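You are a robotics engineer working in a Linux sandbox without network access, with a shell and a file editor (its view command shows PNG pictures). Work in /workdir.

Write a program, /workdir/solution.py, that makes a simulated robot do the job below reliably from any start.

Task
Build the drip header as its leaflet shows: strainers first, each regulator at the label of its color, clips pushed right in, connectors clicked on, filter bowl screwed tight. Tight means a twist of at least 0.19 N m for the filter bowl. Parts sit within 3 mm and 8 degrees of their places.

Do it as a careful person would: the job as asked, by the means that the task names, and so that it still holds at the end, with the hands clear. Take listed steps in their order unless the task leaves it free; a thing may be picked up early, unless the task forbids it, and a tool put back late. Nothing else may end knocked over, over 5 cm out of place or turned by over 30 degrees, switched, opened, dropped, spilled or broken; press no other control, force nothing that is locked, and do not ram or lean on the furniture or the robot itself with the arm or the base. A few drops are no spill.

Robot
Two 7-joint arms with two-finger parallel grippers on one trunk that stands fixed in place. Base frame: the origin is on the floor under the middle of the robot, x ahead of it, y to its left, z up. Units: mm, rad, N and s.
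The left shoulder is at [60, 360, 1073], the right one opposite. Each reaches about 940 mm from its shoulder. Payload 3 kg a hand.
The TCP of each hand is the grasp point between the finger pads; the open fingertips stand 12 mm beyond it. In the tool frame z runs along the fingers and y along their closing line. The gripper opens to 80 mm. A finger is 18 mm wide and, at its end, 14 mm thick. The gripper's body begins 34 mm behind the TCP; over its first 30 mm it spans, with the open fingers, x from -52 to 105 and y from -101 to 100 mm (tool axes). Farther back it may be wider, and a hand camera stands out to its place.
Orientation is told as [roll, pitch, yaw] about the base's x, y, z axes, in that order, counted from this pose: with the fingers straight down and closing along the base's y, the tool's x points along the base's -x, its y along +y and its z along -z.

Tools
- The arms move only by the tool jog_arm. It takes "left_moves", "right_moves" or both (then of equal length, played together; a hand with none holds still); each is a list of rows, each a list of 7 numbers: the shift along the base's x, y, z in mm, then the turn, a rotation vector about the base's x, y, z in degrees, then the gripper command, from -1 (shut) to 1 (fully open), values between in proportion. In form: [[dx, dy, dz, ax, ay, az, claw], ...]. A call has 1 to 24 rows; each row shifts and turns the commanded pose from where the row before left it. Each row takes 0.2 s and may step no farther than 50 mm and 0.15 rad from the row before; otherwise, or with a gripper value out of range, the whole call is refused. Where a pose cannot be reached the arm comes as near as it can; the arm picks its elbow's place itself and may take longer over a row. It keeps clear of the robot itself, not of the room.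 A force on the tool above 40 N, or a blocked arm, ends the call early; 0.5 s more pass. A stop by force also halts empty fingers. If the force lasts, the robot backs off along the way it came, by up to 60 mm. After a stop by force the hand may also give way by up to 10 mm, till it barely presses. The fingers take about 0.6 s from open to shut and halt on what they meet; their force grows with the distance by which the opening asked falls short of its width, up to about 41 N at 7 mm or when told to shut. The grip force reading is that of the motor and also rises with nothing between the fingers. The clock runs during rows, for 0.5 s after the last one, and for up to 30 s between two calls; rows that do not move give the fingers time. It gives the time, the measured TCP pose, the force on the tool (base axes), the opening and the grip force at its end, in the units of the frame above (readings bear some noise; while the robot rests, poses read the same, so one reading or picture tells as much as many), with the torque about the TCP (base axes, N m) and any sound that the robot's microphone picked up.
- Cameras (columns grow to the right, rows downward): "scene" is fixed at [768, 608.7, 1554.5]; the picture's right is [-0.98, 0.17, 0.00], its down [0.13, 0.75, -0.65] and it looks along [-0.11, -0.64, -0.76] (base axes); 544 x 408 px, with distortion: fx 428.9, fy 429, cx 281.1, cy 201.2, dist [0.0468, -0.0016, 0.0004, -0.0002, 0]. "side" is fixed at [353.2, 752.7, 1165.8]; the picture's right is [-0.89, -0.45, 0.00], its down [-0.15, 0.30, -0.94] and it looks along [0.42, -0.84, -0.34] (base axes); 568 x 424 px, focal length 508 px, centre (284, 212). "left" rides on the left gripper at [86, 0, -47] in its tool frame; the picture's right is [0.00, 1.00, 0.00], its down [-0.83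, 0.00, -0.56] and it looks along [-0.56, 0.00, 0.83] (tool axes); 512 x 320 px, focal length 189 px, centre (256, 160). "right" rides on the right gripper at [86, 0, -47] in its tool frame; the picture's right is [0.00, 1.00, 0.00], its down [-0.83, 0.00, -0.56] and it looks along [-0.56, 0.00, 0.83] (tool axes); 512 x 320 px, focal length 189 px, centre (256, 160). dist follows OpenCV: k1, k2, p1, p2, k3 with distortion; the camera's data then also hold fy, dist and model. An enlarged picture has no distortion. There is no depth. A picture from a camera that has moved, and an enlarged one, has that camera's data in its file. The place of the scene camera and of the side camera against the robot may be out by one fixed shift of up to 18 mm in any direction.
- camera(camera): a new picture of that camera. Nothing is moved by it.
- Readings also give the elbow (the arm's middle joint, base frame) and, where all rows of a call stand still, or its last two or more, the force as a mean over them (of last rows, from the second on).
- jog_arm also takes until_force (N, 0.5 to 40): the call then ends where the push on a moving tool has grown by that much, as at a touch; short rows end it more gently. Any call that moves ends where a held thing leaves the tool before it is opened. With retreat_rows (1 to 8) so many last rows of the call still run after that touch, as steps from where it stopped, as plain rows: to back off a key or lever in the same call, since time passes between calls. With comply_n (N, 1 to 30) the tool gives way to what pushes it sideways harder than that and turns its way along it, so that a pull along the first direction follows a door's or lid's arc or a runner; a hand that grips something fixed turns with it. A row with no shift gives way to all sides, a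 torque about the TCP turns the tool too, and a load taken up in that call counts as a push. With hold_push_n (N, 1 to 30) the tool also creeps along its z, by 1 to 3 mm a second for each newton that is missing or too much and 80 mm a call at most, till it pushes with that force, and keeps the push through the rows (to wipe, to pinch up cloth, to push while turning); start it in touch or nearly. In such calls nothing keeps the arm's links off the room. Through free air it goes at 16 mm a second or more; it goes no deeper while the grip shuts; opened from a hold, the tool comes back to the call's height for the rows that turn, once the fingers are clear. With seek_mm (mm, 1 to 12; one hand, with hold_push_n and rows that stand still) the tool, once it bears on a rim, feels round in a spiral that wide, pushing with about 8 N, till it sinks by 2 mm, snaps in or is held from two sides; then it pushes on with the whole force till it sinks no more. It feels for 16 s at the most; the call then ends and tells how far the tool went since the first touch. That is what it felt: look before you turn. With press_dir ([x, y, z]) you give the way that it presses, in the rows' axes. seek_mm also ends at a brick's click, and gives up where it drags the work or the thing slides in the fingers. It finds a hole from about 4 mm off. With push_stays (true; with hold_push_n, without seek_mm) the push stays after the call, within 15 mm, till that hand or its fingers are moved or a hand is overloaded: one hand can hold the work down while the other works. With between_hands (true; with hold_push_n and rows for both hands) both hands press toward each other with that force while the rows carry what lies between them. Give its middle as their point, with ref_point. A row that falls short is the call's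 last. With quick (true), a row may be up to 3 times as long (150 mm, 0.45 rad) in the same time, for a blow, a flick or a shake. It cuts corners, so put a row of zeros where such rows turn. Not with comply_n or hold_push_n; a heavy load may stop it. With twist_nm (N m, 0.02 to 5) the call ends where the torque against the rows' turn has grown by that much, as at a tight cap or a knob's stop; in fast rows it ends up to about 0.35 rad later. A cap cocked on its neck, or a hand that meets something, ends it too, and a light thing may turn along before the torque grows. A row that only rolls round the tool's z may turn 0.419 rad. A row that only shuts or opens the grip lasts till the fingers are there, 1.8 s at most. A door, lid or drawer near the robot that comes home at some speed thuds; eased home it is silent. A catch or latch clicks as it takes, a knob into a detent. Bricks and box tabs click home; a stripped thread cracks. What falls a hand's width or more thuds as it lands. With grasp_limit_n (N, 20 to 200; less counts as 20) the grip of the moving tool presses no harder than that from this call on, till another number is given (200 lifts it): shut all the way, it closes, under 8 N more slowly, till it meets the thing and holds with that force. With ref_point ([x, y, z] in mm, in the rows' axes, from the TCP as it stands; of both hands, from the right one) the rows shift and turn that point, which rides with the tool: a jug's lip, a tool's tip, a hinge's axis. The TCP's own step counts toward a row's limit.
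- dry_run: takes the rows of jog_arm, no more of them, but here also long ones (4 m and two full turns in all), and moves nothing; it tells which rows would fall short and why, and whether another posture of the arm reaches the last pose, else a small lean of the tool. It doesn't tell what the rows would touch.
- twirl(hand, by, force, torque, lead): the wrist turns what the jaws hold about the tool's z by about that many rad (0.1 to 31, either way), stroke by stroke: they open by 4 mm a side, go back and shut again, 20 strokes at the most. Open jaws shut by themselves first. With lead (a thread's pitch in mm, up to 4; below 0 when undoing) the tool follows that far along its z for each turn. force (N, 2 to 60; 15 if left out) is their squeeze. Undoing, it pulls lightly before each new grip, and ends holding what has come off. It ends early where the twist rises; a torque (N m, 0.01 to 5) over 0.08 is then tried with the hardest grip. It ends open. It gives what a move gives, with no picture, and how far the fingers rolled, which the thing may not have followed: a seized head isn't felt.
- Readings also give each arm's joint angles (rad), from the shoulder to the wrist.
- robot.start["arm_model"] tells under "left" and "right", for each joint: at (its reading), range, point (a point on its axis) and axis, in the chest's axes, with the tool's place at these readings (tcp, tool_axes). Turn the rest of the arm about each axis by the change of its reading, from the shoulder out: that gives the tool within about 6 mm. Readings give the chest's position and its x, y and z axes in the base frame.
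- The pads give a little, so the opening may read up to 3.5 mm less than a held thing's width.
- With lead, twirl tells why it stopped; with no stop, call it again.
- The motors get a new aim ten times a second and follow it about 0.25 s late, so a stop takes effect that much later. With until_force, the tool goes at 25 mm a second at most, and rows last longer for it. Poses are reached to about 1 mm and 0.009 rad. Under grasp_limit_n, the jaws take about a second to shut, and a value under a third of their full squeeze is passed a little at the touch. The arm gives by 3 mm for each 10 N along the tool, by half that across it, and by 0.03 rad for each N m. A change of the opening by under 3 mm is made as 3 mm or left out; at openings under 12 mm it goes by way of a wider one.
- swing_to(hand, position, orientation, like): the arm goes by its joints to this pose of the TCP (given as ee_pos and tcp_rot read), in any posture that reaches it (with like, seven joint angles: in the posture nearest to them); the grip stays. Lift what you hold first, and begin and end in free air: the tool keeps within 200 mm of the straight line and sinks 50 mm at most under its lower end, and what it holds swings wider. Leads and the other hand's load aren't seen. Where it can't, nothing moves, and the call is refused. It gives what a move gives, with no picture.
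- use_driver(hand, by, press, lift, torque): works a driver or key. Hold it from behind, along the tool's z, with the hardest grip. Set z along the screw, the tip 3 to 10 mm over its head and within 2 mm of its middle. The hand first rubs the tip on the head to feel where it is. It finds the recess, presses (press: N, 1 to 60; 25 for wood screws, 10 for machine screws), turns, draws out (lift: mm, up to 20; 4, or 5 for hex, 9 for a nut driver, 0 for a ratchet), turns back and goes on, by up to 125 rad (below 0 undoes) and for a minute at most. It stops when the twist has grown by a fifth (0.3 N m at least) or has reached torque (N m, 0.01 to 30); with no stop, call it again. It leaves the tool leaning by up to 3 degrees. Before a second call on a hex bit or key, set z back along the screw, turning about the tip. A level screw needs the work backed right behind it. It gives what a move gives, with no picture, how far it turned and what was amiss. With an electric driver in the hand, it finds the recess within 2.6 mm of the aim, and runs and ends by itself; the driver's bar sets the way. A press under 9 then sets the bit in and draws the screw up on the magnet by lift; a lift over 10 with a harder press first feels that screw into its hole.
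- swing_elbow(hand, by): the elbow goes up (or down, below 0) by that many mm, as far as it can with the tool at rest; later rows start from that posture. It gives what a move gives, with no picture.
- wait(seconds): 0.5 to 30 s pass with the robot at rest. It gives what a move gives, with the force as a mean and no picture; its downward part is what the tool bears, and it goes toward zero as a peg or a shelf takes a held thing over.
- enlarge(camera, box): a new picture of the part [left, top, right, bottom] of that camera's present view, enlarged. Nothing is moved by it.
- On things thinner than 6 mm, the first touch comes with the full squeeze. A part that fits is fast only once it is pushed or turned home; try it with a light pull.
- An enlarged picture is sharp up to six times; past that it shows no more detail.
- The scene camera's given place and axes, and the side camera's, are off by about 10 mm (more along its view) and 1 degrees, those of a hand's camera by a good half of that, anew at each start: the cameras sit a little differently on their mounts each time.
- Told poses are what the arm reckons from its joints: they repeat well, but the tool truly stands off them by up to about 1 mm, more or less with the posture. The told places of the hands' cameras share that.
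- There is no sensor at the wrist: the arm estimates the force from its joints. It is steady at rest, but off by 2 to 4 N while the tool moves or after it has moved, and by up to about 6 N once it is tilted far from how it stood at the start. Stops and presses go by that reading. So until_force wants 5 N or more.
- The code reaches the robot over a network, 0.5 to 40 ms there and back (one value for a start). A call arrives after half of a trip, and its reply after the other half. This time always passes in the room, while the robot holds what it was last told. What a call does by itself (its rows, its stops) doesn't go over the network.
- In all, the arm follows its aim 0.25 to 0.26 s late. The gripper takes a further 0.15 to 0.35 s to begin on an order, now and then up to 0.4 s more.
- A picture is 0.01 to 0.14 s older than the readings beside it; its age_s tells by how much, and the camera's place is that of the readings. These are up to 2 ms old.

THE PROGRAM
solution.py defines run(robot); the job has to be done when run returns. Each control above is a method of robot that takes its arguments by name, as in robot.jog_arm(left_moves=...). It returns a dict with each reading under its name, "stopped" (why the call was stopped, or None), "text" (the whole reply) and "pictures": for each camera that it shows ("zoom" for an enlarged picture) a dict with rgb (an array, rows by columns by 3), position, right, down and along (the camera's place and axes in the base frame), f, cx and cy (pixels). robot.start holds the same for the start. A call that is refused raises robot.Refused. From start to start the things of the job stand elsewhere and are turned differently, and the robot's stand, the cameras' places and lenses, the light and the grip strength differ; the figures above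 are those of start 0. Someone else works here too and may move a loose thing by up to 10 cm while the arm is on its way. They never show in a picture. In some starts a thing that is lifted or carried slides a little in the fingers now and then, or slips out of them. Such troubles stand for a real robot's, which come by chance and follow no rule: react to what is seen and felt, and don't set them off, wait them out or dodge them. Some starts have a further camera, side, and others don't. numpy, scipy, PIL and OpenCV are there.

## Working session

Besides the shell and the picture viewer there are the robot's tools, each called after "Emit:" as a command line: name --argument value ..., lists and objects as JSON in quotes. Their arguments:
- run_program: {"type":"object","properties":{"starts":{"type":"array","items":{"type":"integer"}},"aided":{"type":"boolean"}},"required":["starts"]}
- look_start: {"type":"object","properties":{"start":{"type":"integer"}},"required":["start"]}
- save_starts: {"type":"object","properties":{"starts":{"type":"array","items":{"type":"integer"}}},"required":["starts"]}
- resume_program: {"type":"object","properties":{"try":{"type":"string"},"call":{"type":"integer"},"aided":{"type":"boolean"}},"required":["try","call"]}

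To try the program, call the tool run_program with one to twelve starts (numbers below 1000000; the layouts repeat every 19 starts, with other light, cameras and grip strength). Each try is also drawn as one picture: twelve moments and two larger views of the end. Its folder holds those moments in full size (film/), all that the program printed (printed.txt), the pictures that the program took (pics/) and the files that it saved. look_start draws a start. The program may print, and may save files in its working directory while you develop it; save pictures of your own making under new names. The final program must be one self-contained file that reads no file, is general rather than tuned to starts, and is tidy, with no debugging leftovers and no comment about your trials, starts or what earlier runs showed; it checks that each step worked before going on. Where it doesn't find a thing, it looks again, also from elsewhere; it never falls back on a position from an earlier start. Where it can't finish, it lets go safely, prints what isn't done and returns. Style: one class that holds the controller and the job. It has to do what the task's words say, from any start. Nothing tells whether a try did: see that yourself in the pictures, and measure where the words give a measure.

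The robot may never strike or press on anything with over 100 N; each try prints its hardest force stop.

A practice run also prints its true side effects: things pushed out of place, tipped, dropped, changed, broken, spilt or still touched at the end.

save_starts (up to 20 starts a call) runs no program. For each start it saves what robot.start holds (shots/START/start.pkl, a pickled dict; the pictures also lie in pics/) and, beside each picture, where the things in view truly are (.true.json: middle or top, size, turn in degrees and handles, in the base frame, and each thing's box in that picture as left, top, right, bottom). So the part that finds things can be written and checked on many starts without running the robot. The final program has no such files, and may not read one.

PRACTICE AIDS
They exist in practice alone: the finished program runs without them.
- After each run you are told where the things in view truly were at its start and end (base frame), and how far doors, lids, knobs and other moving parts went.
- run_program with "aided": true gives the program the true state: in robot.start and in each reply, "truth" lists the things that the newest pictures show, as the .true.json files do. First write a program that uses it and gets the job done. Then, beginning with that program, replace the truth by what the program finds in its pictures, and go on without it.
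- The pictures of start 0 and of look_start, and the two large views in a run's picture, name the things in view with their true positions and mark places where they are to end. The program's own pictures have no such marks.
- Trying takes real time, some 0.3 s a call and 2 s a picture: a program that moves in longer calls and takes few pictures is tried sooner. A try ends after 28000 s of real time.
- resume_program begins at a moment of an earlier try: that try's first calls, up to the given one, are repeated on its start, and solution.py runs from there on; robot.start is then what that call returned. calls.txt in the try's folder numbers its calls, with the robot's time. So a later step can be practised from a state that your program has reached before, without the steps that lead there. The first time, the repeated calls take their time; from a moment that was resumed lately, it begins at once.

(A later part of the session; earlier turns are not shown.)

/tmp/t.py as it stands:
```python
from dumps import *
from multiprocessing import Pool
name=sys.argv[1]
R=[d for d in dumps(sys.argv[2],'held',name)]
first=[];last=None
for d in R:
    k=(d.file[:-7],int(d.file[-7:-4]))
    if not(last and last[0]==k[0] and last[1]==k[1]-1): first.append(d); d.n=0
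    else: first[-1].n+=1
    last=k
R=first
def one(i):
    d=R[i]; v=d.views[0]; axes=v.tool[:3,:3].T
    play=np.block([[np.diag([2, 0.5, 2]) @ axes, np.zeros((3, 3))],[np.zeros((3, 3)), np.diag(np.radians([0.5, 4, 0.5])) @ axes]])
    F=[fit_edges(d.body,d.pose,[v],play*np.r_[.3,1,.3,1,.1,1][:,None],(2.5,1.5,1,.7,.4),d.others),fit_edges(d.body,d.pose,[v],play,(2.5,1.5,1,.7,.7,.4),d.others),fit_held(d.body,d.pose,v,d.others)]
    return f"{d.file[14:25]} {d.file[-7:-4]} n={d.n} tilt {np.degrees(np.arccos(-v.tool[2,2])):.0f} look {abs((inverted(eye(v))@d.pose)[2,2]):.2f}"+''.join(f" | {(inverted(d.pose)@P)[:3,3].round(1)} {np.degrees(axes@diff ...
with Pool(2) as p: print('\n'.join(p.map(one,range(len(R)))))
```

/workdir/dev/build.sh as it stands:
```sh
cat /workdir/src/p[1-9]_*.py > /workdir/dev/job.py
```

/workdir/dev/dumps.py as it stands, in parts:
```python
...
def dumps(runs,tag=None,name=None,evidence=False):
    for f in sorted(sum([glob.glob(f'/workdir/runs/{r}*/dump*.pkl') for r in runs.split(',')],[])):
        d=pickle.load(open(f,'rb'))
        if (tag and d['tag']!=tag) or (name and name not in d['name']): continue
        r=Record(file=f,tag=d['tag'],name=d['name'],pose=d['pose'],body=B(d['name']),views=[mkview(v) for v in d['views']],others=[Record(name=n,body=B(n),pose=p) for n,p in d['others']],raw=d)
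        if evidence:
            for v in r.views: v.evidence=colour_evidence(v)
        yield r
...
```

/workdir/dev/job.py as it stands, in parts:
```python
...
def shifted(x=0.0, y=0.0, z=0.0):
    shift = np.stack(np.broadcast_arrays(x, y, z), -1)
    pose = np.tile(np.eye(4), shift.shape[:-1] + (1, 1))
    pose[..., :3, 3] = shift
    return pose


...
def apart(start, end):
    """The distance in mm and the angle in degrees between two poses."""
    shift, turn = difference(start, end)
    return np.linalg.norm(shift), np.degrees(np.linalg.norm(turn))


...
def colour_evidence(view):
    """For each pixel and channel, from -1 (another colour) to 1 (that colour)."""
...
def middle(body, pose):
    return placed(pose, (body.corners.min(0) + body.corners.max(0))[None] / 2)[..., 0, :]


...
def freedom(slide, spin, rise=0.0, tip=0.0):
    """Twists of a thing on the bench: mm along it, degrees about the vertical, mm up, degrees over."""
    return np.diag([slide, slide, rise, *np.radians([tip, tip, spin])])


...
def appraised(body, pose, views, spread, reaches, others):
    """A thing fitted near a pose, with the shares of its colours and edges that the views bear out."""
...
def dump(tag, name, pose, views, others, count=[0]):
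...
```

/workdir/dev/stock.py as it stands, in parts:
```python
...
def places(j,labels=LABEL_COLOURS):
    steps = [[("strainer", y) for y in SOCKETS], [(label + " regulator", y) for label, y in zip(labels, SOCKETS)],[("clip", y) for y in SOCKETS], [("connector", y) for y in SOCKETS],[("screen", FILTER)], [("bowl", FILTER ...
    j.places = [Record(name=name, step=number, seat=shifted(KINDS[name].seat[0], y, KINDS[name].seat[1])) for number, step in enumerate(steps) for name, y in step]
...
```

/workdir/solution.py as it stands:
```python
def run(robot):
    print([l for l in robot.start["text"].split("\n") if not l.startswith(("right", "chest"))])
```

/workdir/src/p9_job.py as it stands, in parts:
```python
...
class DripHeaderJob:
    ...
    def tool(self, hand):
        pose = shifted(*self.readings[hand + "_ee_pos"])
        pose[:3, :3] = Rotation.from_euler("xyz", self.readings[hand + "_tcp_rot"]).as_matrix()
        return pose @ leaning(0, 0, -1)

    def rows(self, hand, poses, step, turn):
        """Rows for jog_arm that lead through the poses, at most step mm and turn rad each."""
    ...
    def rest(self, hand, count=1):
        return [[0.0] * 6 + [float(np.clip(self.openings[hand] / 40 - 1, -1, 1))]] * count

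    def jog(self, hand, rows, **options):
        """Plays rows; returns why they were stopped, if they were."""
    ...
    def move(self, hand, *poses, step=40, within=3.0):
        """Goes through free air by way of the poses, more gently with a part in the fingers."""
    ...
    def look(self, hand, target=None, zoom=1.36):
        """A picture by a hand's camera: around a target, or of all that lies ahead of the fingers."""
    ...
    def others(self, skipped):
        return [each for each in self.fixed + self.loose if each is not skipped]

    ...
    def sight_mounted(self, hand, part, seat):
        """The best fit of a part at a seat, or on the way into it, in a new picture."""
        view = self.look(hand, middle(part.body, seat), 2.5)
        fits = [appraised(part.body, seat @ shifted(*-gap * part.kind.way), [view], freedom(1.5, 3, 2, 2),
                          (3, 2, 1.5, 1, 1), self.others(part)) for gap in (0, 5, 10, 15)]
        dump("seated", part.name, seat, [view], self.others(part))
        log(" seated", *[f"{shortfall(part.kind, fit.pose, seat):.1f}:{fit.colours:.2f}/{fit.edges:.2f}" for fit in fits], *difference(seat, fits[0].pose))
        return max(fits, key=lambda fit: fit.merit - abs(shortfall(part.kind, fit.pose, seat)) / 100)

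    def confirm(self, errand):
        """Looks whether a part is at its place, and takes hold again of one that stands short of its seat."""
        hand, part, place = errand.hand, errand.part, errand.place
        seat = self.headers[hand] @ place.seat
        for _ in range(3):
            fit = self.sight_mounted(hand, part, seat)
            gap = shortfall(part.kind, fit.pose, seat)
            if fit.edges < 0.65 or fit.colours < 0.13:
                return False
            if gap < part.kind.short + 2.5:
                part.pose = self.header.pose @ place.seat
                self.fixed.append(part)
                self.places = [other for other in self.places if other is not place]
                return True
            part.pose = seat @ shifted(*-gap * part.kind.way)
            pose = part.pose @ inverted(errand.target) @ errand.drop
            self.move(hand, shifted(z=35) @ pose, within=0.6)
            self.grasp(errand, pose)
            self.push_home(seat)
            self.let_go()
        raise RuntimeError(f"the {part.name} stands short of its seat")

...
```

```bash
cd /workdir && python3 - <<'EOF'
def sub(p,a,b,n=1):
    s=open(p).read(); assert s.count(a)==n,(a,s.count(a)); open(p,'w').write(s.replace(a,b))
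J='src/p9_job.py'
sub(J,'''on the way into it, in a new picture."""
        view = self.look(hand, middle(part.body, seat), 2.5)
        fits = [appraised(part.body, seat @ shifted(*-gap * part.kind.way), [view], freedom(1.5, 3, 2, 2),
''','''on the way into it, in new pictures from two places."""
        views = [self.look(hand, middle(part.body, seat), 2.5)]
        self.jog(hand, self.rows(hand, [shifted(-45, 0, 20) @ self.tool(hand)], 25, 0.1) + self.rest(hand))
        views.append(self.look(hand, middle(part.body, seat), 2.5))
        fits = [appraised(part.body, seat @ shifted(*-gap * part.kind.way), views, freedom(1.5, 3, 2, 2),
''')
sub(J,'''dump("seated", part.name, seat, [view], self.others(part))''','''dump("seated", part.name, seat, views, self.others(part))''')
sub(J,'''fit.edges < 0.65 or fit.colours < 0.13''','''fit.edges < 0.5 or fit.colours < 0.13''')
sub(J,'''self.move(hand, shifted(z=35) @ pose, within=0.6)''','''self.move(hand, shifted(z=70) @ pose, shifted(z=35) @ pose, within=0.6)''')
EOF
sh dev/build.sh; for n in strainer clip regulator connector screen bowl; do echo == $n; dev/py /tmp/t.py $n 028,029,034 | awk -F'|' '{split($3,a," "); split($4,b," "); pe=a[length(a)]; me=b[length(b)]; if (me-pe>0.05 || me<0.64 || $1!~/n=0/) print}' | cut -c1-175| sed 's/  */ /g'; done
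```

```text
== strainer
028_start29 011 n=7 tilt 35 look 1.00 | [ 0.5 -0.2 -0.4] -0.7 0.42 | [ 0.8 -0.2 -0.2] -1.2 0.43 | [-1. -2.4 -2.5] 0.8 0.68
028_start39 002 n=1 tilt 35 look 1.00 | [0.1 0.4 0.1] -0.2 0.77 | [0.1 0.4 0.2] -0.4 0.78 | [0.1 0.4 0.2] -0.4 0.78
028_start39 009 n=0 tilt 45 look 0.19 | [-0.6 -0.2 0.3] 0.5 0.75 | [-1.2 -0.5 0.1] 2.9 0.75 | [-1.7 -1. 0.6] 0.5 0.80
028_start45 008 n=9 tilt 45 look 0.19 | [0.3 0. 0.4] 0.4 0.69 | [-0.7 -0.6 0.3] 1.9 0.73 | [-0.7 -0.6 0.3] 1.9 0.73
028_start52 013 n=0 tilt 35 look 1.00 | [ 0.4 0.4 -0.6] -0.2 0.71 | [ 0.2 0.6 -1.7] -0.3 0.72 | [ 0.1 0.6 -1.6] -0.8 0.80
029_start22 008 n=0 tilt 35 look 1.00 | [ 0.3 -0.3 -0.4] -0.5 0.75 | [ 0.4 -0.5 -1.1] -0.5 0.75 | [ 0.3 -0.4 -0.3] -0.8 0.81
029_start25 004 n=0 tilt 35 look 1.00 | [-0.1 0.2 -0.1] -0.0 0.65 | [-0.2 0.1 -0.5] 0.1 0.65 | [0. 0.2 1. ] -0.6 0.77
029_start25 021 n=9 tilt 65 look 0.16 | [-0.4 0.5 -0.5] -0.1 0.34 | [-0.1 0.4 -0.4] -1.9 0.41 | [ 1.9 0.2 12.7] -2.0 0.67
029_start30 005 n=0 tilt 35 look 1.00 | [ 0.5 0.5 -0.1] 0.0 0.78 | [ 0.6 0.4 -0.9] 0.2 0.78 | [0.4 0.5 0.3] -0.1 0.84
034_start41 002 n=0 tilt 35 look 1.00 | [0.5 0.6 0. ] -0.3 0.68 | [ 0.5 0.6 -0. ] -0.3 0.68 | [0.3 0.4 1.2] -0.8 0.76
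034_start44 006 n=3 tilt 35 look 1.00 | [ 0.4 -0.1 -0.2] -0.5 0.76 | [ 0.3 -0.1 0.1] -0.7 0.72 | [ 0.3 -0.1 0.1] -0.7 0.72
034_start69 011 n=1 tilt 35 look 1.00 | [ 0.5 -0.5 0.1] -0.0 0.80 | [ 0.6 -0.5 -0. ] -0.0 0.81 | [ 0.6 -0.5 -0. ] -0.0 0.81
== clip
028_start39 027 n=0 tilt 20 look 0.97 | [0.1 0. 0.4] -0.2 0.73 | [0.1 0.1 0.4] -0.4 0.72 | [-0. -0. 0.3] -0.5 0.78
028_start43 029 n=0 tilt 20 look 0.97 | [-0.2 0.4 0.6] -0.0 0.86 | [-0.1 0.4 0.8] -0.1 0.86 | [-0.2 0.4 0.7] 0.1 0.92
028_start52 037 n=0 tilt 35 look 1.00 | [ 0.2 -0.2 -0.5] 0.2 0.85 | [ 0.2 -0.2 -0.6] 0.5 0.83 | [-0.1 -0.2 -0.3] -0.4 0.94
028_start72 038 n=0 tilt 35 look 1.00 | [-0.3 -0.7 -0. ] -0.1 0.81 | [-0.3 -0.7 -0. ] -0.1 0.81 | [-0.5 -0.7 -0.3] -0.4 0.89
029_start21 026 n=1 tilt 45 look 0.98 | [-0.1 0.2 -0.3] 0.0 0.42 | [-0.1 0.1 -5.9] -4.9 0.81 | [-0.1 0.1 -5.9] -4.9 0.81
029_start23 031 n=0 tilt 0 look 0.83 | [-0. 0.7 0.3] 0.0 0.40 | [-0.8 0.4 0.7] -2.5 0.67 | [ 0.5 0.6 -3.3] 0.2 0.79
029_start25 054 n=9 tilt 45 look 0.98 | [-0.8 -0.2 -2.6] -0.1 0.74 | [-1. -0.2 -3.6] -3.6 0.90 | [-0.9 -0.2 -4.6] 0.6 0.95
029_start25 066 n=0 tilt 45 look 0.98 | [-0.4 0.5 0. ] 0.0 0.84 | [-0.2 0.5 -0.4] 0.8 0.81 | [-0.4 0.5 -0.1] 0.3 0.90
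029_start25 072 n=0 tilt 35 look 1.00 | [-0.3 -0.3 -0.3] -0.3 0.70 | [-0.2 -0.1 0.4] -0.8 0.70 | [-0.1 -0.8 -1.3] -0.8 0.80
029_start37 032 n=9 tilt 45 look 0.98 | [ 0.1 1. -0.2] 0.1 0.85 | [ 0.1 1. -0.3] 0.2 0.84 | [ 0.1 1. -0.3] 0.2 0.84
029_start37 048 n=0 tilt 20 look 0.97 | [ 0.1 0.5 -0. ] -0.2 0.88 | [ 0.1 0.5 -0. ] -1.2 0.81 | [-0. 0.5 -0.1] -0.7 0.88
029_start50 035 n=9 tilt 20 look 0.59 | [-0.1 0.2 0.9] -0.1 0.68 | [-3. 0.3 1.2] -0.5 0.69 | [ 0. 0.1 -1. ] 1.9 0.79
034_start41 026 n=0 tilt 35 look 1.00 | [ 0.5 -0. -2.1] -0.2 0.52 | [ 0.7 0.1 -3.4] -1.5 0.69 | [ 1.6 0.1 -3.5] -2.9 0.91
034_start42 032 n=0 tilt 0 look 0.83 | [-0.3 -0.1 1.1] -0.1 0.54 | [-1.5 -0.1 2.1] -0.4 0.61 | [-1.5 -0.1 2.1] -0.4 0.61
034_start42 035 n=0 tilt 0 look 0.83 | [ 0.1 -0.3 0.7] -0.2 0.71 | [ 0.1 -0.4 0.7] -0.3 0.71 | [ 0.1 -0.8 0.5] -0.4 0.78
== regulator
029_start25 043 n=0 tilt 35 look 1.00 | [ 1. 0.3 -0.6] 0.1 0.35 | [ 2.4 0.3 -1.4] 1.1 0.40 | [ -0.5 0.3 -12.6] -0.9 0.84
029_start50 027 n=0 tilt 0 look 0.56 | [0.6 0. 0.5] -0.1 0.46 | [-2.1 -0.2 1.2] -2.6 0.53 | [ 1.6 0. -2.4] -1.6 0.83
== connector
028_start43 041 n=0 tilt 45 look 0.18 | [ 0.4 0.4 -0.5] 0.3 0.64 | [ 0.2 0.4 -0.6] 0.4 0.64 | [ 1. 0.5 -0.3] 1.3 0.76
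028_start43 044 n=0 tilt 45 look 0.18 | [ 0.4 -0.1 -0.7] 0.4 0.66 | [-0.7 -0.3 -1.1] 0.7 0.57 | [ 0.7 -0.1 -0.6] 0.9 0.70
028_start52 065 n=0 tilt 45 look 0.18 | [-0.2 -0.4 -0.7] 0.4 0.69 | [-0.8 -0.4 -0.8] 0.4 0.69 | [ 0.7 -0.7 -0.5] 0.7 0.77
028_start72 041 n=0 tilt 45 look 0.19 | [ 0.5 -0.1 0.4] 0.1 0.74 | [ 2.1 -0.1 1. ] -1.2 0.69 | [ 0.9 -0.1 0.4] 0.4 0.76
029_start21 052 n=0 tilt 45 look 0.19 | [ 0.8 0.4 -0.6] 0.3 0.72 | [ 0. 0.2 -0.8] -0.3 0.59 | [ 1. 0.4 -0.5] 0.9 0.76
029_start22 041 n=0 tilt 45 look 0.19 | [-0.5 0.4 -0.6] 0.2 0.66 | [-0.5 0.3 -0.8] -0.8 0.65 | [ 0.7 0.5 -0.7] -0.6 0.76
029_start22 044 n=0 tilt 45 look 0.19 | [ 0.8 -0.3 -0.2] -0.2 0.78 | [-0.1 -0.3 -0.4] -1.6 0.67 | [ 0.8 -0.3 -0.2] -0.7 0.79
029_start22 049 n=0 tilt 45 look 0.19 | [ 0.3 0.2 -0.1] -0.1 0.67 | [ 0.7 0.3 -0.3] -1.1 0.63 | [-0.5 0.1 -0.1] 0.1 0.77
029_start37 057 n=0 tilt 45 look 0.18 | [ 0.1 0.2 -0.6] -0.0 0.74 | [-1.3 0.2 -0.8] -0.2 0.72 | [ 0.5 0.2 -0.6] -0.0 0.78
034_start41 044 n=0 tilt 45 look 0.18 | [-0.5 -0.1 0.3] 0.3 0.67 | [-0.7 -0.2 0.2] 0.4 0.65 | [-1.2 -0.5 0.1] 0.1 0.73
034_start41 049 n=0 tilt 45 look 0.18 | [ 0.6 -0.2 -0.4] -0.1 0.56 | [ 1.9 0. -0.1] -0.5 0.58 | [-0.6 -0.6 -1.7] 4.9 0.79
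034_start44 050 n=0 tilt 55 look 0.03 | [ 0.6 -0.3 -1. ] -0.1 0.59 | [ 0.8 -0.3 -0.9] -0.0 0.61 | [ 3.4 -0.3 -0.3] 1.0 0.71
034_start56 038 n=0 tilt 55 look 0.02 | [ 0.2 -0. -0.1] -0.1 0.67 | [ 0.3 -0. -0.1] -0.1 0.67 | [ 0.4 -0. -0.1] -0.3 0.74
034_start56 044 n=0 tilt 45 look 0.19 | [ 0.3 0.7 -0.4] 0.1 0.71 | [ 0.1 0.7 -0.5] -0.7 0.68 | [ 0.5 0.7 -0.3] -0.1 0.75
034_start69 062 n=0 tilt 45 look 0.18 | [ 0.3 0.4 -0.1] 0.3 0.80 | [ 0.2 0.4 -0.4] -1.6 0.71 | [ 0.5 0.4 -0. ] 0.6 0.77
034_start71 049 n=0 tilt 45 look 0.19 | [ 0.1 0.3 -0.3] -0.1 0.53 | [ 0.8 0.1 -0.6] -1.9 0.59 | [ 1.3 0.1 -0.1] -0.2 0.69
034_start71 057 n=0 tilt 45 look 0.18 | [-0.5 0.3 -0.2] -0.2 0.63 | [ 0.8 -0. -0.4] -2.1 0.59 | [ 1.5 -0.3 0.1] -0.5 0.72
== screen
028_start43 055 n=0 tilt 35 look 1.00 | [ 0.2 -1.1 -0.1] 0.0 0.33 | [-0.1 -1.6 4.6] -1.1 0.39 | [ 0.4 -0.7 0.5] -3.1 0.84
== bowl
028_start39 061 n=0 tilt 65 look 0.16 | [-0.2 -0.1 -0.1] 0.2 0.90 | [-0.1 -0.2 0.3] -1.0 0.90 | [-0.5 -0. -0.5] 1.2 0.98
028_start43 060 n=0 tilt 35 look 1.00 | [ 0.4 -0.5 0.5] 0.1 0.62 | [ 0.2 -0.4 0.6] -0.7 0.58 | [ 0.2 -0.5 -0.1] -1.1 0.78
028_start52 073 n=0 tilt 45 look 0.18 | [-0. -0.5 -0.2] -0.4 0.74 | [ 1.4 -0.6 0.8] -3.0 0.87 | [ 1.2 -0.6 0.3] -2.1 0.94
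029_start50 079 n=0 tilt 35 look 1.00 | [-0.4 0.2 0.4] 0.1 0.66 | [-0.3 0.3 1.1] -0.9 0.69 | [-0.5 0.6 -0. ] -1.6 0.84
034_start38 063 n=0 tilt 25 look 0.86 | [-0.5 -0.1 -0.1] 0.1 0.52 | [-0.6 -0.2 -0.3] 0.5 0.62 | [-0.6 -0.1 -0.7] -0.1 0.76
034_start40 055 n=0 tilt 0 look 0.55 | [0.3 0.5 0.3] -0.1 0.59 | [ 1.6 0.5 -0.2] 0.3 0.62 | [ 1.6 0.5 -0.2] 0.3 0.62
034_start56 055 n=0 tilt 35 look 0.35 | [-0.7 -0.3 0.1] -0.3 0.85 | [ 0.3 -0.4 0.5] -2.1 0.88 | [ 0.6 -0.5 0.5] -2.3 0.95
034_start69 068 n=0 tilt 35 look 1.00 | [-0.7 0.2 -0.2] 0.1 0.71 | [-0.5 0.4 0.9] -0.5 0.67 | [-0.6 0.8 -1.9] -1.5 0.77
```

```bash
cd /workdir && for r in runs/034_start*; do grep -h "^ hover" $r/log.txt; done | awk '{print $NF}' | sort -n | head -12 | tr '\n' ' '; cat > /tmp/c2.py <<'EOF'
from dumps import *
from multiprocessing import Pool
R=list(dumps('029,034','hover'))
def one(i):
    d=R[i]
    for v in d.views: v.evidence=colour_evidence(v)
    f=appraised(d.body,d.pose,d.views,freedom(2,3,1,2),(3,2,1.5,1,1),d.others)
    for v in d.views: del v.evidence
    return d.name.split()[-1],d.file[14:],f.colours,f.edges,*apart(d.pose,f.pose)
with Pool(2) as p: T=p.map(one,range(len(R)))
for n in('strainer','regulator','clip','connector','screen','bowl'):
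    A=np.array([t[2:] for t in T if t[0]==n and t[2]>.1]); print(n,len(A),'colours',np.percentile(A[:,0],(0,5,50)),'edges',np.percentile(A[:,1],(0,5,50)),'moved',np.percentile(A[:,2],(50,95,100)))
for t in T:
    if t[3]<.75 or t[2]<.3: print(t[:2],np.round(t[2:],2))
EOF
dev/py /tmp/c2.py
```

```text
0.43 0.47 0.79 0.8 0.81 0.81 0.82 0.82 0.82 0.82 0.82 0.82 strainer 76 colours [0.53 0.58 0.65] edges [0.68 0.87 0.92] moved [0.22 0.59 1.4 ]
regulator 73 colours [0.61 0.64 0.73] edges [0.88 0.9  0.93] moved [0.17 0.91 1.71]
clip 90 colours [0.24 0.74 0.88] edges [0.4  0.55 0.97] moved [0.08 0.39 0.86]
connector 76 colours [0.54 0.7  0.74] edges [0.85 0.91 0.95] moved [0.24 0.5  0.94]
screen 15 colours [0.27 0.37 0.64] edges [0.87 0.87 0.92] moved [0.26 0.44 0.49]
bowl 21 colours [0.45 0.52 0.61] edges [0.81 0.84 0.92] moved [0.15 1.02 2.36]
('clip', '029_start23/dump038.pkl') [0.24 0.54 0.33 2.82]
('clip', '029_start23/dump039.pkl') [0.45 0.48 0.71 1.63]
('clip', '029_start23/dump040.pkl') [0.73 0.52 0.41 1.2 ]
('clip', '029_start23/dump041.pkl') [0.75 0.56 0.86 3.55]
('clip', '029_start23/dump042.pkl') [0.78 0.4  0.37 1.44]
('clip', '029_start23/dump043.pkl') [0.5  0.52 0.59 1.61]
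('strainer', '029_start25/dump020.pkl') [0.63 0.68 1.4  1.6 ]
('clip', '029_start37/dump026.pkl') [-0.02  0.53  0.06  0.17]
('connector', '034_start44/dump055.pkl') [-0.08  0.45  0.76  0.13]
('screen', '034_start44/dump060.pkl') [0.27 0.95 0.26 0.09]
('connector', '034_start69/dump054.pkl') [-0.07  0.47  0.77  0.15]
```

```bash
cd /workdir && sh dev/ship.sh && wc -l solution.py src/* && cat dev/ship.sh dev/build.sh dev/brief.sh
```

```text
  1492 solution.py
   146 src/p1_geometry.py
    97 src/p2_shapes.py
   144 src/p3_things.py
   346 src/p4_vision.py
    71 src/p5_room.py
    28 src/p8_dev.py
   660 src/p9_job.py
  2984 total
sh /workdir/dev/build.sh; cp /workdir/dev/job.py /workdir/solution.py; python3 -c "import ast;ast.parse(open('/workdir/solution.py').read())"
cat /workdir/src/p[1-9]_*.py > /workdir/dev/job.py
# usage: brief.sh run  : errands, drops, setbacks and the stock of the part at hand
awk '/^ERRAND/{k=$4; if($5=="regulator")k=$4" "$5; print substr($0,1,75)} /^DROP|^SETBACK|^  stop|^ slid/{print substr($0,1,170)} k!="" && index($0,k" ")==1{print "   "substr($0,1,170)}' /workdir/runs/$1*/log.txt
```

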